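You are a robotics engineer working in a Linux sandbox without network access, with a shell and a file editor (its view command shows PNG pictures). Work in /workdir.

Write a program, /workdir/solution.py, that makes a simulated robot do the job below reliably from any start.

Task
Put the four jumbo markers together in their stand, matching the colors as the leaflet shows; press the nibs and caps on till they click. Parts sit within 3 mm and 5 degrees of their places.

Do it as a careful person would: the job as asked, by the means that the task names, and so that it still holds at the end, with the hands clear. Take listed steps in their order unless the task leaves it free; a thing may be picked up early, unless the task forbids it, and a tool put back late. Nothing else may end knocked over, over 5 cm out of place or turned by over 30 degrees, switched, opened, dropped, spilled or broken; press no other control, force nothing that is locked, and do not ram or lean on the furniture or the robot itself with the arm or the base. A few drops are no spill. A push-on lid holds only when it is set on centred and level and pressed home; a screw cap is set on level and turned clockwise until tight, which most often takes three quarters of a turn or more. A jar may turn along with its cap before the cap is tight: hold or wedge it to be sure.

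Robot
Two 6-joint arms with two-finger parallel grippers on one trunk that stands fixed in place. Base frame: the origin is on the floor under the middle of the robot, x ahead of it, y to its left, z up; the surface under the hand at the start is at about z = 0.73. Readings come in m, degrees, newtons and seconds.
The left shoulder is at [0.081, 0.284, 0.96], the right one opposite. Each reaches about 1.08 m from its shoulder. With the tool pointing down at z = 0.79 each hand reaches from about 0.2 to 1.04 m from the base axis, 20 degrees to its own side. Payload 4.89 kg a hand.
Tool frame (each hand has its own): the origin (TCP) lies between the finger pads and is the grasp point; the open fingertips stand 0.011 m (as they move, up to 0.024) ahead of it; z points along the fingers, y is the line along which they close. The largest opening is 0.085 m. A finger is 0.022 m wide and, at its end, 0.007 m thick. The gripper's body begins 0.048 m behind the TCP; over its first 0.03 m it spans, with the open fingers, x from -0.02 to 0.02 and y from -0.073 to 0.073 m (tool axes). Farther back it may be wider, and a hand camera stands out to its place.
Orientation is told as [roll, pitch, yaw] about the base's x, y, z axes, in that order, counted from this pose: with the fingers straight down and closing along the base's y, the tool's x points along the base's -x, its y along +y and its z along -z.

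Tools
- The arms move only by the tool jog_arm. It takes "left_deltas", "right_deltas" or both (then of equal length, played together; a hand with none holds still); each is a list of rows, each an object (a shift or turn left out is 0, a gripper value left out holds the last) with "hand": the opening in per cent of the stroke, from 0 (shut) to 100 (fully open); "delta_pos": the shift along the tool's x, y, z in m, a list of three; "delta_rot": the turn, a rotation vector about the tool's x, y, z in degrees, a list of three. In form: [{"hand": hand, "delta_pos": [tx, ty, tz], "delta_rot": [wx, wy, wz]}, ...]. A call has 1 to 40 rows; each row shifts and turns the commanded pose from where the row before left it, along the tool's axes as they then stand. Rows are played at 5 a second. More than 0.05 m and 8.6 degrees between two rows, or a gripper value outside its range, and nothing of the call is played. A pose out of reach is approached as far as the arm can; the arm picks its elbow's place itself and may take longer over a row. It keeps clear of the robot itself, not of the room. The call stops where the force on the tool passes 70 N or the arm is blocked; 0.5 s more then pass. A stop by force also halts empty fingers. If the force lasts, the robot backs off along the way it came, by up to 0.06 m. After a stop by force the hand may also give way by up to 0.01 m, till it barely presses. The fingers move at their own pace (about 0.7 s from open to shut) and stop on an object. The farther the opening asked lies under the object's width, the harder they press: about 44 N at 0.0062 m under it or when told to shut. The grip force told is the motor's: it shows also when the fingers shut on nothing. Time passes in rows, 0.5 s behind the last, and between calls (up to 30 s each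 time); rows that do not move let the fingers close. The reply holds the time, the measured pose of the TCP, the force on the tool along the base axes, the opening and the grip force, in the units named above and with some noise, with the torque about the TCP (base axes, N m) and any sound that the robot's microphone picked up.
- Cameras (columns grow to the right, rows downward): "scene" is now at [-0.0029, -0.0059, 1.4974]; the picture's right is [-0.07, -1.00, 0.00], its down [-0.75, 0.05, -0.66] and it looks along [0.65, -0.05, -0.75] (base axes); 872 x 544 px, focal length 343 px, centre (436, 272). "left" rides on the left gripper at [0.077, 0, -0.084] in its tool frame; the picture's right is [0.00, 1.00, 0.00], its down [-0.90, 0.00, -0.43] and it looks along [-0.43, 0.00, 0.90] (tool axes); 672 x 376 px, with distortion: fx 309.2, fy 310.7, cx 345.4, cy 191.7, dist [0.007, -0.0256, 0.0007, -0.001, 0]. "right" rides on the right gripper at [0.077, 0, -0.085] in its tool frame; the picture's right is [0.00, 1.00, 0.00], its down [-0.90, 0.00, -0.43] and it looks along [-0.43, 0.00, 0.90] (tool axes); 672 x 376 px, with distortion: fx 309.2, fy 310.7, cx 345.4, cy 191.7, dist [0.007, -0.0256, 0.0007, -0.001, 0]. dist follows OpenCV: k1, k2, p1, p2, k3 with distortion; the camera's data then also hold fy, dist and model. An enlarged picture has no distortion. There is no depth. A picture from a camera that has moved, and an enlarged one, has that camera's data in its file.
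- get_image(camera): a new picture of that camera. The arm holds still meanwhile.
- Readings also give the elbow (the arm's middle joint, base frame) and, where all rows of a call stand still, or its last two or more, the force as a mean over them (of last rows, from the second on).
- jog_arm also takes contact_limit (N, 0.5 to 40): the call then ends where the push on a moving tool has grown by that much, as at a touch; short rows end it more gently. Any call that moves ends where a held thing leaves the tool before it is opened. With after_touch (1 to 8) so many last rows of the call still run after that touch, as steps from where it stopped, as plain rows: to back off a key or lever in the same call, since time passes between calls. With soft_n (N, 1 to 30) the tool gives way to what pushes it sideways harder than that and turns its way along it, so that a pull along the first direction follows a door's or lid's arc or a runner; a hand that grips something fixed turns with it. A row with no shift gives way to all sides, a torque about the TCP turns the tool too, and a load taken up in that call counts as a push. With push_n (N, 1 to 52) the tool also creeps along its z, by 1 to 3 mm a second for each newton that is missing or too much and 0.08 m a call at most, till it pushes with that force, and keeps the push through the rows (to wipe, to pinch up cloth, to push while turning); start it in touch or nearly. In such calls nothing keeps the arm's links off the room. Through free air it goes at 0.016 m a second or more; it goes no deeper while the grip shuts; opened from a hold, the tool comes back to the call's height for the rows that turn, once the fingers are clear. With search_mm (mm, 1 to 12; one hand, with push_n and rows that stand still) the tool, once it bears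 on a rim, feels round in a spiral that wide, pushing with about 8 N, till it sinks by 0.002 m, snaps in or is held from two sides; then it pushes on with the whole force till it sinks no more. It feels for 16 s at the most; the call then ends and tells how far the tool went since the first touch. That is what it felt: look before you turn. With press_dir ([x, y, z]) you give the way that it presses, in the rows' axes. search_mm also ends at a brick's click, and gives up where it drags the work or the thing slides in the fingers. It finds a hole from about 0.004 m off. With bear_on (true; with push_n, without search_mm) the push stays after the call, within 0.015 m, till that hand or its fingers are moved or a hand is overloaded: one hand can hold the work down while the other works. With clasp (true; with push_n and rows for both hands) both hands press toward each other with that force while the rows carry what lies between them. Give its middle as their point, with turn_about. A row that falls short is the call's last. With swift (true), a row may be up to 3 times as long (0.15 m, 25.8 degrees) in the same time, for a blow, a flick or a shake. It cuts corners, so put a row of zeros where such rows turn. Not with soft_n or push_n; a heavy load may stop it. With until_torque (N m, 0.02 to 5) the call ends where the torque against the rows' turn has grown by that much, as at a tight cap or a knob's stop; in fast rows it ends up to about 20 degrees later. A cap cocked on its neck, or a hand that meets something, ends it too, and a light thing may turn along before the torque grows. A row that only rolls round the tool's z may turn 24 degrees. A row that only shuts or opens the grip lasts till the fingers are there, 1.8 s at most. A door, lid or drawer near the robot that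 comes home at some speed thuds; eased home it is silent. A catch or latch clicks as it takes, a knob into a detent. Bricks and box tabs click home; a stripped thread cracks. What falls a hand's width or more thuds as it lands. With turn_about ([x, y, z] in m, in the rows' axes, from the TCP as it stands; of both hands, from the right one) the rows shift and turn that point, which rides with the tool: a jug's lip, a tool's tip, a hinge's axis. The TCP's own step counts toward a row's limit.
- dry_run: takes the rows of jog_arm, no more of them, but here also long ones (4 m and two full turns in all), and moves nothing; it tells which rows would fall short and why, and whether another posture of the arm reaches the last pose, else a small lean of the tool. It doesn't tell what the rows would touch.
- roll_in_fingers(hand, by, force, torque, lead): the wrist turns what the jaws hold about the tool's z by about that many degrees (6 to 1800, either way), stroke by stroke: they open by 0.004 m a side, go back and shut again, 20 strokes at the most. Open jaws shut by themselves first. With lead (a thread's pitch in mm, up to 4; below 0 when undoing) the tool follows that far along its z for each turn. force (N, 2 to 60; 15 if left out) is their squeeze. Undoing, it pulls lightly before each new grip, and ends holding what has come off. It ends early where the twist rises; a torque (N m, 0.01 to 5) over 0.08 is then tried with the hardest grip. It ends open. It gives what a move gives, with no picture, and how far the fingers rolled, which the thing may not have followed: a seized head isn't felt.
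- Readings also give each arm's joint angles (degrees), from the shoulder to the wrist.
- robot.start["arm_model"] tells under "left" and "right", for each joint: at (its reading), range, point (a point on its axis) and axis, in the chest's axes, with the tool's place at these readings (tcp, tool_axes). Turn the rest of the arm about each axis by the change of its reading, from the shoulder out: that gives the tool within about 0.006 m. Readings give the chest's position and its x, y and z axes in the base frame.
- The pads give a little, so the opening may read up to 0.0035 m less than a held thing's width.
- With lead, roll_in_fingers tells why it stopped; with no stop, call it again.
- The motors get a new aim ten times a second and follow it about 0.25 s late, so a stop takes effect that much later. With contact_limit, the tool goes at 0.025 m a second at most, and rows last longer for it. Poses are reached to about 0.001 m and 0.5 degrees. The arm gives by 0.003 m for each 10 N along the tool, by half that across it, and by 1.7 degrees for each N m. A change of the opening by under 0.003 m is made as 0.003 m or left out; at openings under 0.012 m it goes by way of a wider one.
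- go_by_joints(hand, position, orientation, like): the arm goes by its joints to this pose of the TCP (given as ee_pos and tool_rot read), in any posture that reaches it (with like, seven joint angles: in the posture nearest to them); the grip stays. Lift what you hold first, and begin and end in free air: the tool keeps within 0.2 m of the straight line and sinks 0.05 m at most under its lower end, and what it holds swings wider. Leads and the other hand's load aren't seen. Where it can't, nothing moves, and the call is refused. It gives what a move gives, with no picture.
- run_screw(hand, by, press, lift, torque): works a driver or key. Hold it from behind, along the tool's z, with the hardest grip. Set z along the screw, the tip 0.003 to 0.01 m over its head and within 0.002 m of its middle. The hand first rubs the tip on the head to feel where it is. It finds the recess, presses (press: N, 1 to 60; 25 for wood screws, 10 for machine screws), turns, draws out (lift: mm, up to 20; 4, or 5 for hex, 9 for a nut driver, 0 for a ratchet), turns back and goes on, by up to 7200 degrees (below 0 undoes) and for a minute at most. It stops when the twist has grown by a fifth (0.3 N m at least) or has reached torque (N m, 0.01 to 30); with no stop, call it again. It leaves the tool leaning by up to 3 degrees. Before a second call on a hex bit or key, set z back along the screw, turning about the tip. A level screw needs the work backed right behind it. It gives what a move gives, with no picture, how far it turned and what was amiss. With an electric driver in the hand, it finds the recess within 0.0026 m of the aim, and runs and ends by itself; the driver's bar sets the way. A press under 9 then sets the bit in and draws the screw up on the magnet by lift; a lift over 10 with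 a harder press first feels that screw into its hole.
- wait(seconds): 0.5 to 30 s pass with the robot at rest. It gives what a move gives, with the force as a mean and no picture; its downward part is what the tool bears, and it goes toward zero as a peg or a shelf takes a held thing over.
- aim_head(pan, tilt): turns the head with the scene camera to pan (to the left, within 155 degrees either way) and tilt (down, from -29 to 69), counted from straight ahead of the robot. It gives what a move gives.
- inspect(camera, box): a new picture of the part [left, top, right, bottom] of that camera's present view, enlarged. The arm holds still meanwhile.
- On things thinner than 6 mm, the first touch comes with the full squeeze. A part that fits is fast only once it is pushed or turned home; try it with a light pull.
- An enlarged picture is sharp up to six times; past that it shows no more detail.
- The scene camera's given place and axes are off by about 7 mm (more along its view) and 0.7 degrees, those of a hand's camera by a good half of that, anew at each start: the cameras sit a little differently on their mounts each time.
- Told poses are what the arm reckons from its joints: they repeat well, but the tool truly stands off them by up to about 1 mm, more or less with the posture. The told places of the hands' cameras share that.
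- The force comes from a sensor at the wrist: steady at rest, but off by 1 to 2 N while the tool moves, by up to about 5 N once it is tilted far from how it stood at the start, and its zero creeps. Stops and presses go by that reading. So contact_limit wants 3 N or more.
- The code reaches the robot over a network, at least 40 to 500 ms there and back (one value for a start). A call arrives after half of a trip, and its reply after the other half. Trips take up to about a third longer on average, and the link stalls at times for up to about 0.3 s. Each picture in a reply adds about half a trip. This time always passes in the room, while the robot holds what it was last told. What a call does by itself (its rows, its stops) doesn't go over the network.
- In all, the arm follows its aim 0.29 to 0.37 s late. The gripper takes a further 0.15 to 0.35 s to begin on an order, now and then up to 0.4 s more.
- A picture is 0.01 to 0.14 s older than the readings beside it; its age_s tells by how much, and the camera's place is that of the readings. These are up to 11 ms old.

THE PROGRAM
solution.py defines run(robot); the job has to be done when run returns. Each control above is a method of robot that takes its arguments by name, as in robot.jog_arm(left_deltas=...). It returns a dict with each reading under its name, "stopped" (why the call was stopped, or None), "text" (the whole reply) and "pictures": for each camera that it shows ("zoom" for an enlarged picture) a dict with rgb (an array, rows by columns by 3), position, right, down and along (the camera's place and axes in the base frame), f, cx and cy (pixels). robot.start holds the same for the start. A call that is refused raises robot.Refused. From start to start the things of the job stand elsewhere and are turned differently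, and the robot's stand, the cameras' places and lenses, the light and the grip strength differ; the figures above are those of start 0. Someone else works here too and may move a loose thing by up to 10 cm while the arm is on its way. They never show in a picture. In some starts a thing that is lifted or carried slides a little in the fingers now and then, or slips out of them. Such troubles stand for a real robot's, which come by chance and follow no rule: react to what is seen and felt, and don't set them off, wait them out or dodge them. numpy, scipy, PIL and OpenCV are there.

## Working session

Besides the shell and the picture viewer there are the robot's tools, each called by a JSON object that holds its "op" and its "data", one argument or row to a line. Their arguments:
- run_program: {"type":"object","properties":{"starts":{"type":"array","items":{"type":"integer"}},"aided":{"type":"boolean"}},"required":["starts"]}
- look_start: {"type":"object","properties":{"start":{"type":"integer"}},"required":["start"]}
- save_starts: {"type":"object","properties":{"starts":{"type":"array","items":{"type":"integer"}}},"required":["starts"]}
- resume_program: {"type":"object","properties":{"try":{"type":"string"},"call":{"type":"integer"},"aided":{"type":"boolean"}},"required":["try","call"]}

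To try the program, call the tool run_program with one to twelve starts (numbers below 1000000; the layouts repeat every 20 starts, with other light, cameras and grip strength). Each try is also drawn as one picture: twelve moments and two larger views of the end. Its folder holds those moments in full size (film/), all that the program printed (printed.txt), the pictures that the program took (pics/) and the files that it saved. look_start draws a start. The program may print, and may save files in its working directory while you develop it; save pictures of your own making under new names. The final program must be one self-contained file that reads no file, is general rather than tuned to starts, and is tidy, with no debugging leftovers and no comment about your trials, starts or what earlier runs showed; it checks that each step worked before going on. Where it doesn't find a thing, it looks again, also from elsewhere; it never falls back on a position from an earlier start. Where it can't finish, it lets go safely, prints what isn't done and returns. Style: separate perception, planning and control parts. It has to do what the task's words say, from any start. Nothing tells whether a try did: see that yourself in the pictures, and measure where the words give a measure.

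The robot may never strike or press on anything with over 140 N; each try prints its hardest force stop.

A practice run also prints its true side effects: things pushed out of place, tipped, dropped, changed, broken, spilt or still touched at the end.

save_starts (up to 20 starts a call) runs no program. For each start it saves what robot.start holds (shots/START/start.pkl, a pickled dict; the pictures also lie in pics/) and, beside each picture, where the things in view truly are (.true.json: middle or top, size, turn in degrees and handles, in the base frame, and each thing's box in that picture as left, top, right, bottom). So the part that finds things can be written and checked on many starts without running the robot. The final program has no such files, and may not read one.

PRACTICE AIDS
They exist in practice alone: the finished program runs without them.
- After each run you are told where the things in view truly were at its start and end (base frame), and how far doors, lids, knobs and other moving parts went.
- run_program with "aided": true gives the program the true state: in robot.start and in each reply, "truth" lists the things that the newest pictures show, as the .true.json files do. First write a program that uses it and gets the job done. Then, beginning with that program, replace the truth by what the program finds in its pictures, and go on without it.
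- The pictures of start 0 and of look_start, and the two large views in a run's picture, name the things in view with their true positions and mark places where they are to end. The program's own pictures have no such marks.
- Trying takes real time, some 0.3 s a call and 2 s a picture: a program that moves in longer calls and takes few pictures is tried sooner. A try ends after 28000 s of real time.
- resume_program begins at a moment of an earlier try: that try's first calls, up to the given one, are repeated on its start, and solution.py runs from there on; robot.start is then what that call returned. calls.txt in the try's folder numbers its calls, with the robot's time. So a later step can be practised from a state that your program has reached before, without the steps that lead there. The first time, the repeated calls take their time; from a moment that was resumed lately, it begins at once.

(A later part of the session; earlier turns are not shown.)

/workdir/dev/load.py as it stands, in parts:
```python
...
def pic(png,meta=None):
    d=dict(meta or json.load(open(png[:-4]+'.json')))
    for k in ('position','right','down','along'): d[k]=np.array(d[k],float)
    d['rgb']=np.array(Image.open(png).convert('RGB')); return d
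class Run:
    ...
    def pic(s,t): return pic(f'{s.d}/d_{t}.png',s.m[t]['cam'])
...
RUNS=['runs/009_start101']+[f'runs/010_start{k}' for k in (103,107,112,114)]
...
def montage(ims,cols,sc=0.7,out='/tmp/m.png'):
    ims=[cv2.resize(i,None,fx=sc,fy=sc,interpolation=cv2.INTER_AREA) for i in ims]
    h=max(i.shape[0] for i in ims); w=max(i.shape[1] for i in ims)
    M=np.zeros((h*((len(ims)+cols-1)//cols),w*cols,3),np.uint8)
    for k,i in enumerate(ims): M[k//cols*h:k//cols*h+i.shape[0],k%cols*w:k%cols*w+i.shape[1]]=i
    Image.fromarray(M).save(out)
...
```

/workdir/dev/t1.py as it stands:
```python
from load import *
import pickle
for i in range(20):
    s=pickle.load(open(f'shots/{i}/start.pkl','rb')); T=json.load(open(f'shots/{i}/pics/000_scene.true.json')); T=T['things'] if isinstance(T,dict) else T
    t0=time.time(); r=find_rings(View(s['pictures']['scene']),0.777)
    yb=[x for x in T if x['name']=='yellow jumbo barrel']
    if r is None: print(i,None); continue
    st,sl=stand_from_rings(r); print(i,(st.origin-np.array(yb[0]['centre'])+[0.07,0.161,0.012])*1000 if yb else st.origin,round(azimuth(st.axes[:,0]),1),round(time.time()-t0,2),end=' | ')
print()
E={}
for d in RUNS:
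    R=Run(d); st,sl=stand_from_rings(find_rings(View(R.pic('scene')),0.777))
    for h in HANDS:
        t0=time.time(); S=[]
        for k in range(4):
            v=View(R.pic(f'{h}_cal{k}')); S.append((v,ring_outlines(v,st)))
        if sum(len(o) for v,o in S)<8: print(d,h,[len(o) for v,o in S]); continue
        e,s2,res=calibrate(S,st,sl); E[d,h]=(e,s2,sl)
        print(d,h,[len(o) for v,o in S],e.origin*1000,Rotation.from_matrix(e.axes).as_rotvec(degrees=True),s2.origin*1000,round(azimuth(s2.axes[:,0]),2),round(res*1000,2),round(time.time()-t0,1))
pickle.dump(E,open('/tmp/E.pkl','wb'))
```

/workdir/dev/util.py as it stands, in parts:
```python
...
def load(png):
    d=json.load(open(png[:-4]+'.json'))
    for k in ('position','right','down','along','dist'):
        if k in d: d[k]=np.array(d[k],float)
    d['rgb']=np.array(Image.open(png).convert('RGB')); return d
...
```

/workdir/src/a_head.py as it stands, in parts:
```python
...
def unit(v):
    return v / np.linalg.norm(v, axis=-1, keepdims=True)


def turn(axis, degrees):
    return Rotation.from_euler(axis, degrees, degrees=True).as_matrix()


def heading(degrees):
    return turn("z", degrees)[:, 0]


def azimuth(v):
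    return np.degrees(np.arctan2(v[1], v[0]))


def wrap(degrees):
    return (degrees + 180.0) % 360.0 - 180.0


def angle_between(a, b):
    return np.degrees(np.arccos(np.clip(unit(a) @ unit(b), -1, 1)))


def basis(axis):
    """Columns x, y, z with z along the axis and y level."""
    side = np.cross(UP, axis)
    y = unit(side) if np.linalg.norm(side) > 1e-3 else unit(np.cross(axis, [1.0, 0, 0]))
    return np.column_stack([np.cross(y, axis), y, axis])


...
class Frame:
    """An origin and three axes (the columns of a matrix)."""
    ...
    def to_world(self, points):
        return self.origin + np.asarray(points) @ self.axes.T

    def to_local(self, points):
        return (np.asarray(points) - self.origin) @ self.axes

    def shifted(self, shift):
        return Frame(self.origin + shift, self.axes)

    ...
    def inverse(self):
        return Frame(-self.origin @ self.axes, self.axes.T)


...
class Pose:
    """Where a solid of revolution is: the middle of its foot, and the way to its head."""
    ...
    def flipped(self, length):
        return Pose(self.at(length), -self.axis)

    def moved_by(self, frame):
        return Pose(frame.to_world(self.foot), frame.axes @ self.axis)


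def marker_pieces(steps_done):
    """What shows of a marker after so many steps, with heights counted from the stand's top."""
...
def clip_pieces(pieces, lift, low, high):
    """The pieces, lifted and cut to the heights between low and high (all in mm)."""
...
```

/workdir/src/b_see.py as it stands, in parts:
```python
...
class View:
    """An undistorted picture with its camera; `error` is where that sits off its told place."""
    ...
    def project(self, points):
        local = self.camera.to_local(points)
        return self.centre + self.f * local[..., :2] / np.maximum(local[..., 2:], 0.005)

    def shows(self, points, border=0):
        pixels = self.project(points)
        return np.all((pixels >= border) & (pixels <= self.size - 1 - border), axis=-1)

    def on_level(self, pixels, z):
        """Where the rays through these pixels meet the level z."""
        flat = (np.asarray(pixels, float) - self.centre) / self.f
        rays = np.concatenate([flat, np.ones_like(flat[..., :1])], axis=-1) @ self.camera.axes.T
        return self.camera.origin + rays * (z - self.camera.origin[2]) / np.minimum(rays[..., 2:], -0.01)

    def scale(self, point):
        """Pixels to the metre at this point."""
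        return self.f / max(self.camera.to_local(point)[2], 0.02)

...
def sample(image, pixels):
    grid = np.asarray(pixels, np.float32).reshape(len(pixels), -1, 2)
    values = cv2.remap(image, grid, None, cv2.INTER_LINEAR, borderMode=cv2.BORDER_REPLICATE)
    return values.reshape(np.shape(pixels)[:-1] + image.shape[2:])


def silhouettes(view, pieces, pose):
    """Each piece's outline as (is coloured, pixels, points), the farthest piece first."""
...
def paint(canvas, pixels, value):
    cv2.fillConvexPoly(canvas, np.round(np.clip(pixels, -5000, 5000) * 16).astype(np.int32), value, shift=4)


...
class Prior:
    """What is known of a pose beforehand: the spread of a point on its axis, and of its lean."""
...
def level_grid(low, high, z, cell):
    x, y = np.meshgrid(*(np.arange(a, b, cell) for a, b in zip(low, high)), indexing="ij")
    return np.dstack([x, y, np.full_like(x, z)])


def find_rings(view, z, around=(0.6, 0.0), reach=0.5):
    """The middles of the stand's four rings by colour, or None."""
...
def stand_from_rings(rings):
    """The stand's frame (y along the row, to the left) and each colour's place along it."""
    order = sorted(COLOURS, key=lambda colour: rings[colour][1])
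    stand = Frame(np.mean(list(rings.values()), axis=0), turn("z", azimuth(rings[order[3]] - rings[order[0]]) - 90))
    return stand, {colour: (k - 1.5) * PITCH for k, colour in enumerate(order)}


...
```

```bash
cd /workdir && echo "PP=$PYTHONPATH"; python dev/t1.py
```

```text
0 None
1 [-8.5  6.5 -0. ] -0.7 0.14 | 2 [-3.   6.5 -0. ] 0.0 0.15 | 3 [-3. 12. -0.] 0.0 0.15 | 4 [-13.  -5.  -0.] 0.0 0.14 | 5 [-1. -1. -0.] 0.0 0.15 | 6 None
7 [-4.5 -5.5 -0. ] -0.7 0.15 | 8 [-16. -46.  -0.] -0.7 0.14 | 9 [-1.5 11.  -0. ] 0.0 0.15 | 10 [-1.   0.5 -0. ] 0.0 0.15 | 11 [ 1.5 -7.  -0. ] -0.7 0.14 | 12 None
13 [ -6.5 -17.   -0. ] -0.7 0.15 | 14 [10.   2.5 -0. ] 0.7 0.14 | 15 None
16 None
17 [ 0.  7. -0.] -0.7 0.15 | 18 [21.   2.5 -0. ] 0.0 0.14 | 19 None

runs/009_start101 left [4, 4, 4, 4] [ 1.28 -0.65  0.33] [ 0.69 -0.39  0.05] [ 515.33 -142.9   777.55] 0.1 0.08 0.4
runs/009_start101 right [4, 4, 4, 4] [0.55 2.71 1.08] [ 0.29  0.35 -0.21] [ 514.71 -142.98  776.47] 0.05 0.11 0.4
runs/010_start103 left [4, 4, 4, 4] [-3.03  3.53 -2.95] [0.84 0.08 0.11] [464.29   4.16 777.66] 0.16 0.11 0.4
runs/010_start103 right [4, 4, 4, 4] [-0.18  4.18 -6.07] [0.44 0.19 0.11] [464.49   2.72 776.07] 0.16 0.18 0.4
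runs/010_start107 left [4, 4, 4, 4] [-4.55  1.38  9.97] [0.54 0.25 0.26] [613.97  53.96 777.55] -0.04 0.08 0.4
runs/010_start107 right [4, 4, 4, 4] [ 0.5   2.7  -4.16] [ 0.45 -0.1  -0.18] [614.43  52.52 776.38] 0.06 0.05 0.4
runs/010_start112 left [4, 4, 4, 4] [1.79 2.82 1.57] [ 0.46 -0.02  0.17] [466.27 -44.03 777.68] 0.0 0.09 0.4
runs/010_start112 right [4, 4, 4, 4] [ 1.35 -1.48 -1.04] [ 0.29 -0.01 -0.18] [464.76 -43.43 776.81] 0.07 0.07 0.4
runs/010_start114 left [4, 4, 4, 4] [-1.62 -0.6  -4.14] [ 0.02 -0.04 -0.21] [664.24 -94.15 777.82] -0.03 0.08 0.4
runs/010_start114 right [4, 4, 4, 4] [1.48 1.69 1.37] [ 0.36 -0.38 -0.4 ] [663.98 -94.62 776.73] 0.03 0.06 0.4
```

```bash
cd /workdir && cat > src/c_see.py <<'E'

@dataclass
class Sighting:
    name: str
    colour: str
    pose: Pose
    share: float  # of its edges that the pictures confirm


def overlap(view, colour, pieces, pose):
    """How well the model covers the picture's colour in and around it, from 0 to 1."""
    outlines = silhouettes(view, pieces, pose)
    corners = np.concatenate([pixels for _, pixels, _ in outlines])
    halo = int(4 * MM * view.scale(pose.foot)) + 1
    low = np.clip(corners.min(axis=0) - halo, 0, view.size).astype(int)
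    high = np.clip(corners.max(axis=0) + halo + 1, 0, view.size).astype(int)
    tint = view.tint(colour)[low[1]:high[1], low[0]:high[0]]
    if tint.size == 0:
        return 0.0
    labels = np.zeros(tint.shape, np.uint8)
    for coloured, pixels, _ in outlines:
        paint(labels, pixels - low, COLOURED if coloured else UNKNOWN)
    inside = labels == COLOURED
    around = (cv2.dilate(labels, np.ones((2 * halo + 1,) * 2)) > 0) & (labels == PLAIN)
    return tint[inside].sum() / (inside.sum() + tint[around].sum() + 1)


def resting_poses(view, kind, pixel, board):
    """Poses at rest, lying or on either end, that put a coloured end of the part at this pixel."""
    ends = kind.pieces[::len(kind.pieces) - 1] if kind.length > 0.06 else kind.pieces[:1]
    for _, circles in ends:
        height = (circles[0][0] + circles[-1][0]) / 2 * MM
        ways = [(heading(a), kind.radius) for a in range(0, 360, 12)] + [(UP, height), (-UP, kind.length - height)]
        for axis, over in ways:
            point = view.on_level(pixel, board.level(MAT_LEVEL) + over)
            point = view.on_level(pixel, board.floor(point) + over)
            yield Pose(point - height * axis, axis)


def shown_pieces(kind, pose, board):
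    """A part's pieces, less what a rack hides of them."""
    if pose.axis[2] > 0.95 and board.in_rack(pose.foot):
        return clip_pieces(kind.pieces, 0, (RACK_LEVEL - MAT_LEVEL) / MM + 1, np.inf)
    return kind.pieces


def resting_prior(kind, pose, level=1.0):
    """A part at rest is free along the floor; `level` (mm, degrees) is how far it may be off it."""
    if abs(pose.axis[2]) > 0.95:
        return Prior(pose, (6, 6, level), (level,) * 3, kind.grip)
    return Prior(pose, (6, 6, level), (15, 15, level), kind.grip)


def find_parts(view, colour, names, board, hidden):
    """The loose parts of this colour in the view, the clearest first; `hidden` masks what to ignore."""
    mask = ((view.tint(colour) > 0.5) & ~hidden).astype(np.uint8)
    _, _, stats, centres = cv2.connectedComponentsWithStats(cv2.morphologyEx(mask, cv2.MORPH_OPEN, np.ones((2, 2))))
    guesses = []
    for pixel, count in zip(centres[1:], stats[1:, cv2.CC_STAT_AREA]):
        point = view.on_level(pixel, board.level(MAT_LEVEL))
        if not 40 < count / (view.scale(point) * MM) ** 2 < 3000 or board.is_cluttered(point):
            continue
        for name in names:
            kind = KINDS[name]
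            scored = [(overlap(view, colour, shown_pieces(kind, pose, board), pose), pose)
                      for pose in resting_poses(view, kind, pixel, board)]
            for score, pose in sorted(scored, key=lambda item: -item[0])[:2]:
                if score > 0.4:
                    pose, share = fit([view], colour, shown_pieces(kind, pose, board), resting_prior(kind, pose))
                    guesses.append((share + score, Sighting(name, colour, pose, share)))
    found = []
    for _, guess in sorted(guesses, key=lambda item: -item[0]):
        if guess.share > 0.3 and not any(clash(view, guess, other) for other in found):
            found.append(guess)
    return found


def clash(view, a, b):
    """Whether two sightings explain the same patch of the picture."""
    def spine(sighting):
        return view.project(sighting.pose.at(np.linspace(0.1, 0.9, 12)[:, None] * KINDS[sighting.name].length))
    gap = np.linalg.norm(spine(a)[:, None] - spine(b), axis=2).min()
    return gap < 7 * MM * view.scale(a.pose.foot)


def hollowness(view, pose):
    """How much the cap's end at the pose's foot looks like a hole: near 0 for its flat top."""
    def brightness(radii):
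        points = pose.foot + np.concatenate([CIRCLE * r for r in radii]) * MM @ basis(pose.axis).T
        return np.log(sample(view.rgb, view.project(points)).max(axis=1) + 4)
    bore, lip = brightness([1, 3, 5, 6.5]), brightness([9.2])
    return np.median(lip) - np.percentile(bore, 25), np.percentile(bore, 90) - np.percentile(bore, 10)


def clutter_heights(view, stand, grid):
    """How high the things around the board rise over each cell of a grid on the table."""
    pixels = view.project(stand.to_world(grid))
    r, g, b = cv2.split(sample(cv2.GaussianBlur(view.rgb, (0, 0), 1.0), pixels) + 4)
    warmth, yellowness = np.log(r / b), np.log(g / b) - 1.5 * np.log(r / g)
    x, y = grid[..., 0], grid[..., 1]
    beyond = np.max([MAT[0] - x, x - MAT[1], MAT[2] - y, y - MAT[3]], axis=0)
    rim = (beyond > 0.025) & (beyond < 0.05) & (x < 0)
    wood, paleness = np.median(warmth[rim]), np.median(warmth[beyond < -0.03])
    heap = yellowness > np.median(yellowness[rim]) + 0.3
    bare = (warmth > wood - 0.3 * (wood - paleness)) & ~heap & view.shows(stand.to_world(grid))
    taken = ndimage.binary_opening(~bare & (beyond > 0.015), np.ones((3, 3)))
    taken = ndimage.binary_fill_holes(ndimage.binary_closing(np.pad(taken, 4, "edge"), np.ones((5, 5))))[4:-4, 4:-4]
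    blobs, count = ndimage.label(taken)
    sizes = ndimage.sum(taken, blobs, np.arange(count + 1))
    taken &= sizes[blobs] * CELL ** 2 > 0.004
    heights = np.zeros(taken.shape)
    heights[0] = taken[0] * WALL
    for row in range(1, len(heights)):  # a card stands leaning back; a wall runs on from the front
        heights[row] = taken[row] * np.minimum(heights[row - 1] + 3.5 * CELL, WALL)
    return np.where(ndimage.binary_dilation(heap, iterations=3), np.minimum(heights, HEAP), heights)

E
cat > src/d_plan.py <<'E'

# ======================================================================================
# Planning
# ======================================================================================

CELL, WALL, HEAP = 0.01, 0.9, 0.07  # the clutter map's cell, and the heights of a wall and of a heap of cloth
MAP_LOW, MAP_HIGH = np.array([-0.18, -0.9]), np.array([0.6, 0.9])


class Board:
    """The board with its stand and racks, the clutter around it, and the parts last seen on it."""

    def __init__(self, frame, slots, heights):
        self.frame, self.slots, self.heights = frame, slots, heights
        solid = heights[..., None] > np.arange(0, WALL, CELL)
        self.room = (ndimage.distance_transform_edt(~solid) - 0.5) * CELL if solid.any() else np.ones(solid.shape)
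        self.loose = {}  # (name, colour): Pose
        self.done = dict.fromkeys(COLOURS, 0)  # steps done on each marker

    def level(self, height):
        return self.frame.origin[2] + height

    def covers(self, box, point, margin=0.0):
        x, y, _ = self.frame.to_local(point)
        return box[0] - margin < x < box[1] + margin and box[2] - margin < y < box[3] + margin

    def floor(self, point):
        return self.level(MAT_LEVEL if self.covers(MAT, point) else TABLE_LEVEL)

    def in_rack(self, point):
        return any(self.covers(rack, point) for rack in RACKS)

    def clutter_distance(self, points):
        cells = np.round((self.frame.to_local(points) - (*MAP_LOW, TABLE_LEVEL)) / CELL).astype(int)
        return self.room[tuple(np.clip(cells, 0, np.array(self.room.shape) - 1).T)]

    def is_cluttered(self, point):
        return self.clutter_distance(np.array([*point[:2], self.level(TABLE_LEVEL)])) < 0

    def hole(self, colour):
        return Pose(self.frame.to_world([0, self.slots[colour], 0]), UP)

    def stand_mask(self, view):
        """The pixels that the stand's rings and the markers in it take up."""
        mask = np.zeros(view.rgb.shape[:2], np.uint8)
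        for colour in COLOURS:
            for _, pixels, _ in silhouettes(view, RING + marker_pieces(self.done[colour]), self.hole(colour)):
                paint(mask, pixels, 1)
        return cv2.dilate(mask, np.ones((9, 9))) > 0

E
cat > dev/t2.py <<'E'
from load import *
import pickle
E=pickle.load(open('/tmp/E.pkl','rb')); ims=[]
for d in RUNS:
    R=Run(d); v=View(R.pic('scene')); st,sl=stand_from_rings(find_rings(v,0.777))
    grid=level_grid(MAP_LOW,MAP_HIGH,TABLE_LEVEL,CELL); t0=time.time()
    H=clutter_heights(v,st,grid); B=Board(st,sl,H); print(time.time()-t0)
    g2=level_grid(MAP_LOW,MAP_HIGH,TABLE_LEVEL,CELL/4)-[0.00375,0.00375,0]; im=sample(v.rgb,v.project(st.to_world(g2))).astype(np.uint8)
    Hh=np.kron(H,np.ones((4,4)))[:im.shape[0],:im.shape[1]]
    ov=cv2.applyColorMap((np.clip(Hh/0.4,0,1)*255).astype(np.uint8),cv2.COLORMAP_JET)[...,::-1]
    im=np.where(Hh[...,None]>0,(im*0.6+ov*0.4).astype(np.uint8),im); ims.append(np.ascontiguousarray(im[::-1,::-1]))
montage(ims,2,1.0)
E
python dev/t2.py
```

```text
0.10150456428527832
0.08847641944885254
0.08717656135559082
0.07333636283874512
0.07860922813415527
```

View /tmp/m.png

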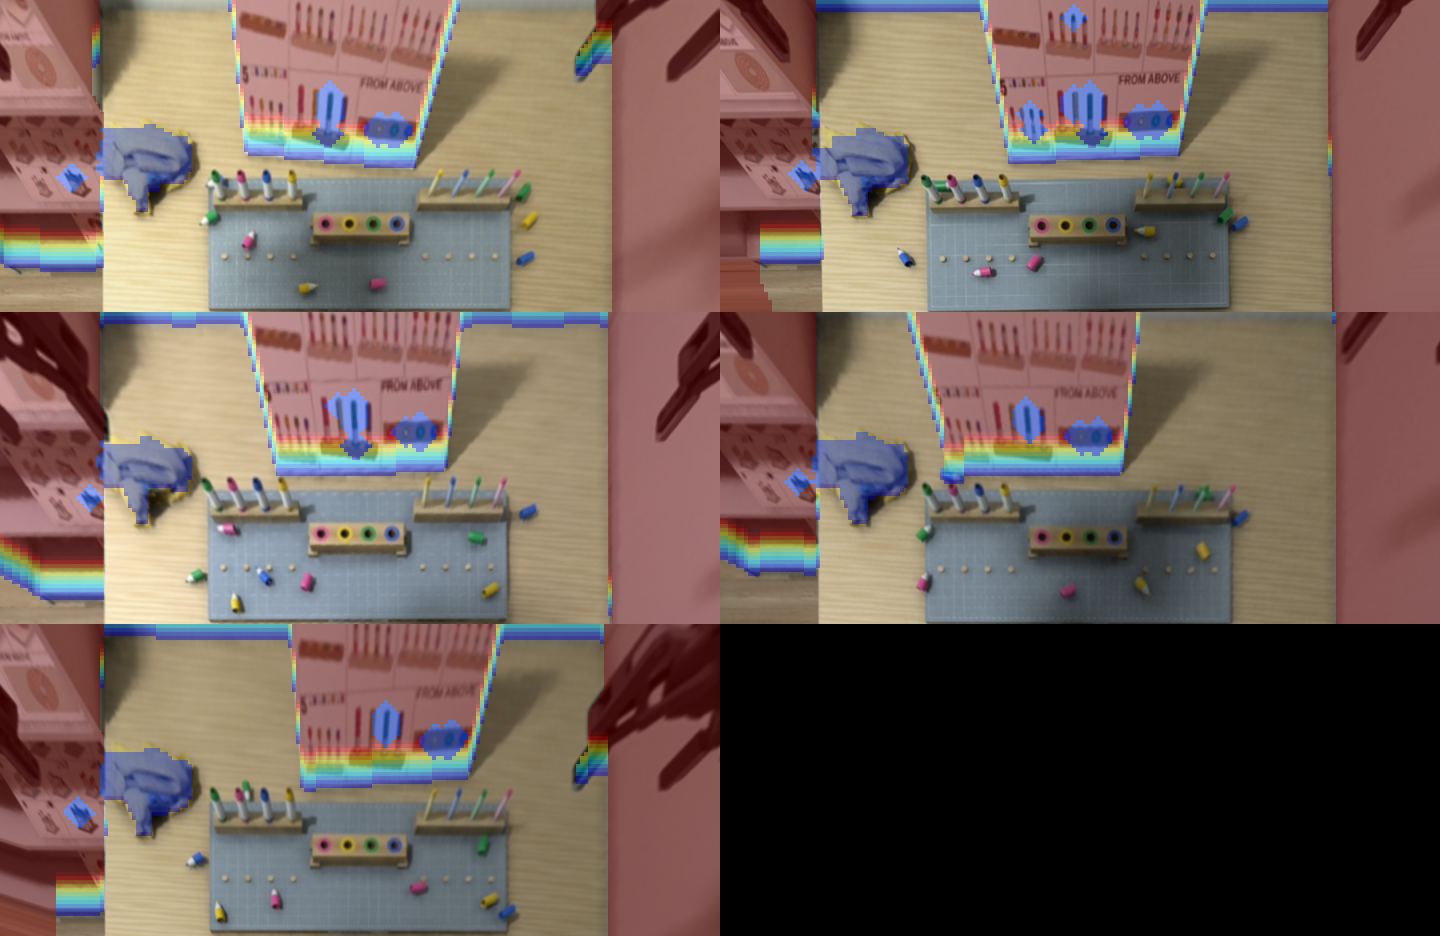

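```bash
cd /workdir && python - <<'E'
s=open('src/c_see.py').read()
i=s.index('def clutter_heights')
s=s[:i]+'''def clutter_heights(view, stand):
    """How high the things around the board rise over each cell of a grid on the table."""
    grid = level_grid(MAP_LOW, MAP_HIGH, TABLE_LEVEL, CELL)
    r, g, b = cv2.split(sample(view.rgb, view.project(stand.to_world(grid))) + 4)
    warmth, yellowness = np.log(r / b), np.log(g / b) - 1.5 * np.log(r / g)
    x, y = grid[..., 0], grid[..., 1]
    beyond = np.max([MAT[0] - x, x - MAT[1], MAT[2] - y, y - MAT[3]], axis=0)
    rim = (beyond > 0.025) & (beyond < 0.05) & (x < 0)
    wood, mat = np.median(warmth[rim]), np.median(warmth[beyond < -0.03])
    cloth = solid_patches((yellowness > np.median(yellowness[rim]) + 0.25) & (beyond > 0.015), 3, 0.008)
    pale = (warmth < wood - 0.3 * (wood - mat)) | ~view.shows(stand.to_world(grid))
    tall = solid_patches(pale & (beyond > 0.015), 7, 0.004)
    heights = tall * WALL
    for row in range(1, len(heights)):  # a card leans back from its foot; a wall runs on from the front
        heights[row] = np.minimum(heights[row], heights[row - 1] + 3.5 * CELL)
    return np.maximum(heights, ndimage.binary_dilation(cloth) * HEAP)


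def solid_patches(mask, width, area):
    """The mask's large patches, with their holes filled and without what is under `width` cells wide."""
    mask = cv2.morphologyEx(mask.astype(np.uint8), cv2.MORPH_CLOSE, np.ones((3, 3)))
    mask = cv2.morphologyEx(ndimage.binary_fill_holes(mask).astype(np.uint8), cv2.MORPH_OPEN, np.ones((width,) * 2))
    patches, _ = ndimage.label(mask)
    return (patches > 0) & (np.bincount(patches.ravel())[patches] * CELL ** 2 > area)

'''
s=s.replace('''@dataclass
class Sighting''','''CELL, WALL, HEAP = 0.01, 0.9, 0.07  # the clutter map's cell; how high a wall and a heap of cloth are
MAP_LOW, MAP_HIGH = np.array([-0.18, -0.9]), np.array([0.6, 0.9])


@dataclass
class Sighting''')
open('src/c_see.py','w').write(s)
E
cat > src/d_plan.py <<'E'

# ======================================================================================
# Planning
# ======================================================================================

STROKE = 0.085
TOOL_DOWN = np.diag([-1.0, 1.0, -1.0])
TRAVEL_ROOM, GRASP_ROOM = 12 * MM, 1.2 * MM


class Board:
    """The board with its stand and racks, the clutter around it, and the parts last seen on it."""

    def __init__(self, frame, slots, heights):
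        self.frame, self.slots = frame, slots
        self.yaw = azimuth(frame.axes[:, 0])
        free = heights[..., None] <= np.arange(0, WALL + CELL, CELL)
        free[-1, :, 0] = False
        self.room = (ndimage.distance_transform_edt(free) - 0.5) * CELL
        self.covered = ndimage.binary_erosion(heights > 0, iterations=3, border_value=1)
        self.markers = {colour: Pose(frame.to_world([0, y, 0]), UP) for colour, y in slots.items()}
        self.done = dict.fromkeys(COLOURS, 0)  # steps done on each marker
        self.loose = {}  # (name, colour): Sighting

    def level(self, height):
        return self.frame.origin[2] + height

    def covers(self, box, point):
        x, y, _ = self.frame.to_local(point)
        return box[0] < x < box[1] and box[2] < y < box[3]

    def floor(self, point):
        return self.level(MAT_LEVEL if self.covers(MAT, point) else TABLE_LEVEL)

    def in_rack(self, point):
        return any(self.covers(rack, point) for rack in RACKS)

    def cells(self, points):
        cells = np.round((self.frame.to_local(points) - (*MAP_LOW, TABLE_LEVEL)) / CELL).astype(int)
        return tuple(np.clip(cells, 0, np.array(self.room.shape) - 1).T)

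    def is_cluttered(self, point):
        return self.covered[self.cells(point)[:2]] or self.frame.to_local(point)[0] < MAP_LOW[0] - 0.07

    def still_loose(self, colour):
        return STEPS[self.done[colour]:]

    def stand_mask(self, view):
        """The pixels that the stand's rings and the markers in it take up."""
        mask = np.zeros(view.rgb.shape[:2], np.uint8)
        for colour, pose in self.markers.items():
            for _, pixels, _ in silhouettes(view, RING + marker_pieces(self.done[colour]), pose):
                paint(mask, pixels, 1)
        return cv2.dilate(mask, np.ones((9, 9))) > 0


class Obstacles:
    """Everything on the table as boxes, cylinders and the clutter map, but for the things left out."""

    def __init__(self, board, without=()):
        self.board = board
        grown = np.array([-1, 1, -1, 1, 0]) * MM
        boxes = np.array([(-2, 2, -2, 2, TABLE_LEVEL)] + [grown + box for box in (MAT, STAND, *RACKS)])
        self.low = np.column_stack([boxes[:, [0, 2]], np.full(len(boxes), -1.0)])
        self.high = boxes[:, [1, 3, 4]]
        peg = [(True, [(0, PEG_RADIUS / MM), (PEG_HEIGHT / MM, PEG_RADIUS / MM)])]
        solids = [(peg, Pose(board.frame.to_world([PEG_X, y, MAT_LEVEL]), UP)) for y in ROW]
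        solids += [(KINDS[part.name].pieces, part.pose) for key, part in board.loose.items() if key not in without]
        solids += [(marker_pieces(board.done[colour]), pose) for colour, pose in board.markers.items()
                   if colour not in without]
        rods = [(pose.at((c[0][0] + c[-1][0]) / 2 * MM), pose.axis, (c[-1][0] - c[0][0]) / 2 * MM,
                 (max(r for _, r in c) + 1) * MM) for pieces, pose in solids for _, c in pieces]
        self.middles, self.axes, self.halves, self.radii = map(np.array, zip(*rods))

    def clearance(self, centres, radii):
        """The least gap between these spheres and anything else."""
        local = self.board.frame.to_local(centres)[:, None]
        out = np.maximum(self.low - local, local - self.high)
        boxes = np.linalg.norm(np.maximum(out, 0), axis=2) + np.minimum(out.max(axis=2), 0)
        along = centres @ self.axes.T - (self.middles * self.axes).sum(axis=1)
        squares = (centres ** 2).sum(axis=1)[:, None] - 2 * centres @ self.middles.T + (self.middles ** 2).sum(axis=1)
        across = np.sqrt(np.maximum(squares - along ** 2, 0)) - self.radii
        along = np.abs(along) - self.halves
        rods = np.hypot(np.maximum(across, 0), np.maximum(along, 0)) + np.minimum(np.maximum(across, along), 0)
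        clutter = self.board.room[self.board.cells(centres)] + np.where(radii < 0.008, 0.015, 0)
        return (np.min([boxes.min(axis=1), rods.min(axis=1), clutter], axis=0) - radii).min()


def tool_axes(yaw, tilt=0.0, roll=0.0):
    """Fingers down, then tilted (above 0 the camera's side goes down) and turned about the vertical."""
    return turn("ZYX", [yaw, -tilt, roll]) @ TOOL_DOWN


def tool_angles(axes):
    return Rotation.from_matrix(axes @ TOOL_DOWN).as_euler("ZYX", degrees=True) * (1, -1, 1)


def tip_reach(opening):
    """How far the fingertips stand ahead of the TCP: they swing forward as they close."""
    return np.sqrt(0.0575 ** 2 - (opening / 2 - 0.0057) ** 2) - 0.033


def hand_spheres(opening, load=None):
    """The gripper, and the (kind, pose) that it holds, as rows of x, y, z, radius in the tool's frame."""
    tip, inner = tip_reach(opening), opening / 2
    outline = [(0, 0), (0, 3.7), (0, 7.5), (5, 0), (5, 11), (10, 0), (10, 13.5), (16, 0), (16, 14), (23, 0),
               (23, 15), (30, 0), (30, 15.5), (37, 0), (37, 17)]
    spheres = [(x, side * (inner + out * MM), tip - back * MM, 0) for side in (1, -1)
               for x in np.linspace(-0.011, 0.011, 4) for back, out in outline]
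    spheres += [(x, side * (inner + 0.018), tip - back, 0.015) for side in (1, -1)
                for x in (-0.007, 0.007) for back in (0.05, 0.062)]
    spheres += [(0, side * 0.045, z, 0.022) for side in (1, -1) for z in (-0.06, -0.08)]
    spheres += [(0, 0, z, 0.044) for z in (-0.09, -0.115, -0.14, -0.17, -0.2)]
    spheres += [(0.083, 0, -0.096, 0.024), (0.055, 0, -0.115, 0.022), (-0.04, 0, -0.097, 0.032), (-0.04, 0, -0.123, 0.032)]
    if load:
        kind, pose = load
        spheres += [(*pose.at(h), kind.radius) for h in np.linspace(0.5 * kind.radius, kind.length - kind.radius, 6)]
    return np.array(spheres, float)


def arm_posture(hand, tool):
    """The arm's heading and its links as spheres for this tool frame, or None where it can't get there."""
    side, pointing = HANDS[hand], tool.axes[:, 2]
    base, wrist = np.array([0.06, 0.42 * side, 0.96]), tool.origin - 0.242 * pointing
    radius = np.linalg.norm((wrist - base)[:2])
    if radius < 0.17:
        return None
    yaw = azimuth(wrist - base) + side * np.degrees(np.arcsin(0.134 / radius))
    outward = side * heading(yaw + 90)
    link = unit(np.cross(pointing, heading(yaw + 90)))
    knuckle = wrist - 0.1 * link
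    forearm = knuckle + 0.134 * outward
    span = np.linalg.norm(forearm - base)
    if not 0.14 < span < 0.805 or angle_between(-link, tool.axes[:, 0]) > 172 or (forearm - base) @ heading(yaw) < 0.04:
        return None
    along = (span ** 2 + 0.425 ** 2 - 0.392 ** 2) / (2 * span)
    way = (forearm - base) / span
    elbow = base + along * way + np.sqrt(0.425 ** 2 - along ** 2) * np.cross(way, heading(yaw + 90))
    centres = [wrist, wrist - 0.025 * pointing, knuckle, (knuckle + forearm) / 2, *np.linspace(forearm, elbow, 6)]
    return yaw, np.column_stack([centres, np.full(len(centres), 0.066)])


def clearance(hand, tool, spheres, obstacles):
    """The least gap between the arm with its hand and anything else; far below 0 if out of reach."""
    posture = arm_posture(hand, tool)
    if posture is None:
        return -1.0
    centres = np.concatenate([tool.to_world(spheres[:, :3]), posture[1][:, :3]])
    return obstacles.clearance(centres, np.concatenate([spheres[:, 3], posture[1][:, 3]]))


def line(hand, start, goal, step, swing):
    """Frames from just after start to goal, turning the way round that the wrist allows."""
    ends = []
    for tool in (start, goal):
        angles, posture = tool_angles(tool.axes), arm_posture(hand, tool)
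        around = posture[0] if posture else 0.0
        ends.append(np.array([*tool.origin, around + wrap(angles[0] - around), *angles[1:]]))
    change = ends[1] - ends[0]
    count = int(np.ceil(max(np.linalg.norm(change[:3]) / step, np.linalg.norm(change[3:]) / swing, 1)))
    return [Frame(x[:3], tool_axes(*x[3:])) for x in np.linspace(*ends, count + 1)[1:]]


def is_clear(hand, start, corners, spheres, obstacles):
    """Whether the way through these corners keeps its distance, as far as its two ends allow."""
    tight = [clearance(hand, tool, spheres, obstacles) for tool in (start, corners[-1])]
    for a, b in zip([start] + corners, corners):
        for tool in line(hand, a, b, 0.015, 6):
            allowed = [gap + 0.15 * np.linalg.norm(tool.origin - end.origin)
                       for gap, end in zip(tight, (start, corners[-1]))]
            if clearance(hand, tool, spheres, obstacles) < min(TRAVEL_ROOM, *allowed) - MM:
                return False
    return tight[1] > 0


def routes(hand, start, goal, spheres, obstacles):
    """Free ways from start to goal as lists of corners: straight, or up, across and down."""
    def over(tool, z, upright):
        return Frame(np.array([*tool.origin[:2], z]), tool_axes(tool_angles(tool.axes)[0]) if upright else tool.axes)

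    low, high = sorted([start.origin[2], goal.origin[2]])
    ways = [[goal]]
    for rise, upright in itertools.product((0, 0.03, 0.06, 0.1, 0.15, 0.22), (False, True)):
        corners = [over(tool, high + rise, upright) for tool in (start, goal) if high + rise - tool.origin[2] > 0.005]
        ways += [corners + [goal]] if corners and (rise or not upright) else []
    return (way for way in ways if is_clear(hand, start, way, spheres, obstacles))


@dataclass
class Grasp:
    """A way to take a part, told relative to the part so that it can follow a better measurement."""
    kind: Kind
    yaw: float  # from the part's own azimuth; for a standing part, from the base's x
    tilt: float
    height: float  # over the part's foot
    opening: float

    def tool(self, pose):
        standing = abs(pose.axis[2]) > 0.9
        axes = tool_axes(self.yaw + (0 if standing else azimuth(pose.axis)), self.tilt)
        lowest = np.array([0.011 * np.clip(self.tilt / 20, -1, 1), 0, tip_reach(2 * self.kind.radius)])
        depth = 0.01 if standing else self.kind.radius - 2 * MM
        return Frame(pose.at(self.height) - depth * UP - axes @ lowest, axes)

    def ready(self, pose):
        """Where the hand waits above the part."""
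        above = max(pose.foot[2], pose.at(self.kind.length)[2]) - pose.at(self.height)[2]
        return self.tool(pose).shifted(UP * max(0.045, above + 0.03))

    def is_free(self, hand, pose, obstacles):
        tool, spheres = self.tool(pose), hand_spheres(self.opening)
        return all(clearance(hand, tool.shifted(UP * rise), spheres, obstacles) > GRASP_ROOM
                   for rise in (0, 0.005, 0.012, 0.02, 0.03, 0.045))


def openings(kind):
    return [2 * kind.radius + extra * MM for extra in (14, 9, 5.5)]


def direct_grasps(kind, pose, board):
    """Grasps from which the part can be set upright on its marker, the best first."""
    if pose.axis[2] > 0.9:
        return [Grasp(kind, board.yaw + yaw, 0, max(kind.grip, 0.014), opening)
                for opening in openings(kind) for yaw in (0, 30, -30, 60, -60, 90, -90)]
    lean = angle_between(pose.axis, UP)
    return [Grasp(kind, yaw, held - lean, kind.grip, opening) for opening in openings(kind)
            for yaw in (0, 6, -6) for held in (45, 55, 35, 62) if abs(held - lean) < 60]


def other_grasps(kind, pose, board):
    """Grasps that only serve to lay the part down where there is more room."""
    if abs(pose.axis[2]) > 0.9:
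        return [Grasp(kind, board.yaw + yaw, tilt, kind.length / 2, opening) for opening in openings(kind)
                for tilt in (-55, 35) for yaw in range(-120, 121, 30)]
    widest = [h for coloured, c in kind.pieces for h, r in c if r * MM == kind.radius]
    heights = sorted(np.linspace(min(widest), max(widest), 7) * MM, key=lambda h: abs(h - np.mean(widest) * MM))
    return [Grasp(kind, yaw, tilt, height, opening) for height in heights for opening in openings(kind)
            for tilt in (0, -25, 25, -45) for yaw in (0, 180)]


def tool_for(held, goal, yaw):
    """The tool frame that brings a part held so (in the tool's frame) to the goal pose."""
    in_hand = np.degrees(np.arctan2(-held.axis[0], -held.axis[2]))
    wanted = np.degrees(np.arctan2(goal.axis @ heading(yaw), goal.axis[2]))
    axes = tool_axes(yaw, wrap(in_hand - wanted))
    axes = Rotation.align_vectors([goal.axis], [axes @ held.axis])[0].as_matrix() @ axes
    return Frame(goal.foot - axes @ held.foot, axes)


def seating_yaws(hand, kind, held, colour, board):
    """The yaws with which a part held so can be brought down on its marker."""
    obstacles, spheres = Obstacles(board, [colour]), hand_spheres(openings(kind)[1])
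    for yaw in board.yaw - HANDS[hand] * np.array([0, 20, -20, 40, -40, 60]):
        tool = tool_for(held, Pose(board.markers[colour].at(kind.seat), UP), yaw)
        if all(clearance(hand, tool.shifted(UP * rise), spheres, obstacles) > 3 * MM for rise in (0, 0.04, 0.1)):
            yield yaw


def lay_downs(hand, kind, held, board):
    """Tool frames that lay a held part on a free spot of the mat, where it can be taken anew."""
    obstacles, spheres = Obstacles(board), hand_spheres(openings(kind)[1])
    for y, way in itertools.product((0.22, 0.15, 0.29, 0.08, 0.0), (0, -45, 45, -90, 90)):
        axis = heading(board.yaw + way)
        middle = board.frame.to_world([-0.125, y * HANDS[hand], MAT_LEVEL + kind.radius])
        pose = Pose(middle - axis * kind.length / 2, axis)
        spine = pose.at(np.linspace(0, kind.length, 8)[:, None]) + 0.012 * UP
        if obstacles.clearance(spine, np.zeros(8)) < kind.radius + 0.011:
            continue
        if not direct_grasps(kind, pose, board)[0].is_free(hand, pose, obstacles):
            continue
        for rise, yaw in itertools.product((0, 3 * MM, 6 * MM), (0, 180)):
            tool = tool_for(held, pose, azimuth(axis) + yaw).shifted(UP * rise)
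            if angle_between(tool.axes[:, 2], -UP) < 62 and clearance(hand, tool, spheres, obstacles) > 0:
                yield tool
                break


def viewpoints(hand, now, mount, target, ways, distance, obstacles):
    """Tool frames from which the hand's camera sees the target from one of these directions."""
    spheres, yaw = hand_spheres(STROKE), tool_angles(now.axes)[0]
    for way in ways:
        options = []
        for angles in itertools.product(obstacles.board.yaw + np.arange(-120, 121, 30), (0, -15, 15, -30, 30, -45)):
            axes = tool_axes(*angles)
            right, down, along = -way @ axes @ mount.axes
            if abs(right) < 0.75 * along and -0.42 * along < down < 0.15 * along:
                effort = abs(angles[0] - yaw) + 0.5 * abs(angles[0]) + abs(angles[1]) + 60 * (1 - along)
                options.append((effort, Frame(target + distance * way - axes @ mount.origin, axes)))
        for _, tool in sorted(options, key=lambda option: option[0]):
            if clearance(hand, tool, spheres, obstacles) > TRAVEL_ROOM:
                yield tool

E
cat > dev/t3.py <<'E'
from load import *
import pickle
E=pickle.load(open('/tmp/E.pkl','rb')); ims=[]
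maps=[]
for d in RUNS:
    R=Run(d); v=View(R.pic('scene')); st,sl=stand_from_rings(find_rings(v,0.777)); H=clutter_heights(v,st); maps.append(H)
    ims.append(cv2.resize(cv2.applyColorMap((np.clip(H/0.4,0,1)*255).astype(np.uint8),cv2.COLORMAP_JET)[::-1,::-1,::-1],None,fx=2,fy=2,interpolation=0))
montage(ims,3,1.0)
tally={}
for i in range(20):
    T=json.load(open(f'shots/{i}/pics/000_scene.true.json')); T=T['things'] if isinstance(T,dict) else T
    for c in ('left','right'):
        U=json.load(open(f'shots/{i}/pics/000_{c}.true.json')); T+=U['things'] if isinstance(U,dict) else U
    T={x['name']:x for x in T}
    k=[n for n in T if 'barrel' in n or 'core' in n][0]; p=np.array(T[k]['centre'])
    ys={'barrel':dict(yellow=0,blue=1,pink=2,green=3),'core':dict(yellow=0,blue=1,green=2,pink=3)}[k.split()[-1]][k.split()[0]]
    st=Frame(np.array([p[0]-0.07,p[1]-(0.161+0.056*ys)*(1 if 'barrel' in k else -1),0.777]),np.eye(3))
    B=Board(st,sl,maps[{1:0,3:1,7:2,12:3,14:4}.get(i,4)])
    parts=[(n.split()[-1],n.split()[0],x) for n,x in T.items() if n.endswith(('nib','cap'))]
    for name,c,x in parts:
        a=heading(x['yaw'] if 'yaw' in x else x['turn']); B.loose[name,c]=Sighting(name,c,Pose(np.array(x['centre'])-a*KINDS[name].length/2,a),1)
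    out=[]
    for name,c,x in sorted(parts,key=lambda p:p[0]=='cap'):
        B.done=dict.fromkeys(COLOURS,2 if name=='nib' else 3); kind=KINDS[name]; part=B.loose.pop((name,c)); O=Obstacles(B); res=''
        h='left' if st.to_local(part.pose.foot)[1]>0 else 'right'
        for pose in (part.pose,part.pose.flipped(kind.length)):
            g=next((g for g in direct_grasps(kind,pose,B) if g.is_free(h,pose,O) and next(seating_yaws(h,kind,pose.moved_by(g.tool(pose).inverse()),c,B),None) is not None),None); r='D'
            if g is None: g=next((g for g in other_grasps(kind,pose,B) if g.is_free(h,pose,O) and next(lay_downs(h,kind,pose.moved_by(g.tool(pose).inverse()),B),None)),None); r='r'
            if g is None: r='X'; print('  fail',i,name,c,st.to_local(pose.at(kind.length/2)).round(3)*1000,azimuth(pose.axis))
            elif g.opening<0.027: r+='!'
            res+=r; tally[r]=tally.get(r,0)+1
        out.append(res)
    print(i,len(parts),out)
print(tally)
E
time python dev/t3.py
```

```text
  fail 0 cap blue [  32. -238.  -20.] 78.0
  fail 0 cap blue [  32. -238.  -20.] -102.00000000000001
0 8 ['DD', 'DD', 'DD', 'rD', 'rD', 'DD', 'Dr', 'XX']
1 8 ['DD', 'DD', 'DD', 'r!r', 'DD', 'DD', 'DD', 'DD']
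  fail 2 nib blue [114. 221. -20.] -65.0
2 8 ['DD', 'DD', 'DD', 'r!X', 'rD', 'rr!', 'DD', 'rD']
  fail 3 nib green [111. 313. -20.] -88.0
  fail 3 nib green [111. 313. -20.] 92.00000000000001
3 8 ['DD', 'rD', 'XX', 'DD', 'Dr', 'r!D!', 'r!r', 'Dr']
4 8 ['DD', 'DD', 'DD', 'Dr', 'rD', 'rr', 'DD', 'DD']
5 8 ['DD', 'DD', 'DD', 'D!r!', 'rD', 'DD', 'Dr', 'Dr']
6 8 ['rr', 'DD', 'DD', 'DD', 'DD', 'rD', 'DD', 'Dr']
  fail 7 nib pink [ 29. 322. -20.] 88.0
  fail 7 nib pink [ 29. 322. -20.] -92.00000000000001
7 8 ['XX', 'DD', 'DD', 'Dr', 'Dr', 'DD', 'DD', 'Dr']
8 8 ['r!D', 'DD', 'DD', 'Dr!', 'Dr', 'DD', 'DD', 'DD']
  fail 9 nib pink [ 75. 470. -37.] -72.0
  fail 9 nib pink [ 75. 470. -37.] 108.0
  fail 9 nib yellow [-61.  16. -20.] 117.0
9 8 ['XX', 'rX', 'DD', 'DD', 'DD', 'DD', 'rD', 'rD']
10 8 ['DD', 'DD', 'Dr!', 'DD', 'rD', 'DD', 'DD', 'Dr']
11 8 ['Dr', 'DD', 'DD', 'Dr', 'rr', 'Dr', 'rD', 'DD']
  fail 12 nib blue [169. 302. -37.] -10.999999999999998
  fail 12 nib blue [169. 302. -37.] 169.0
12 8 ['Dr', 'DD', 'DD', 'XX', 'DD', 'DD', 'r!r!', 'rr']
  fail 13 nib blue [102. 232. -20.] -117.0
  fail 13 nib blue [102. 232. -20.] 63.0
13 8 ['DD', 'Dr', 'DD', 'XX', 'rD', 'DD', 'rD', 'Dr']
  fail 14 nib green [160. 278. -37.] -81.0
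  fail 14 nib green [160. 278. -37.] 99.0
14 8 ['DD', 'DD', 'XX', 'DD', 'DD', 'DD', 'DD', 'DD']
  fail 15 nib pink [-25. 396. -37.] 135.0
15 8 ['DX', 'Dr', 'DD', 'DD', 'r!D!', 'DD', 'rr', 'DD']
  fail 16 nib green [-31. 397. -37.] 158.0
  fail 16 nib blue [102. 256. -20.] 123.00000000000001
  fail 16 nib blue [102. 256. -20.] -57.0
16 8 ['r!D', 'DD', 'XD', 'XX', 'DD', 'DD', 'DD', 'DD']
17 8 ['DD', 'DD', 'rD', 'rD', 'DD', 'rD', 'DD', 'rD']
  fail 18 nib pink [106. 210. -20.] 29.999999999999996
  fail 18 nib green [ -1. 395. -37.] 169.0
18 8 ['XD', 'Dr', 'Xr!', 'DD', 'DD', 'DD', 'Dr', 'Dr']
19 8 ['DD', 'DD', 'DD', 'DD', 'DD', 'rD', 'DD', 'Dr']
{'D': 225, 'r': 56, 'X': 22, 'r!': 14, 'D!': 3}
real	0m8.971s
user	0m8.713s
sys	0m0.344s
```

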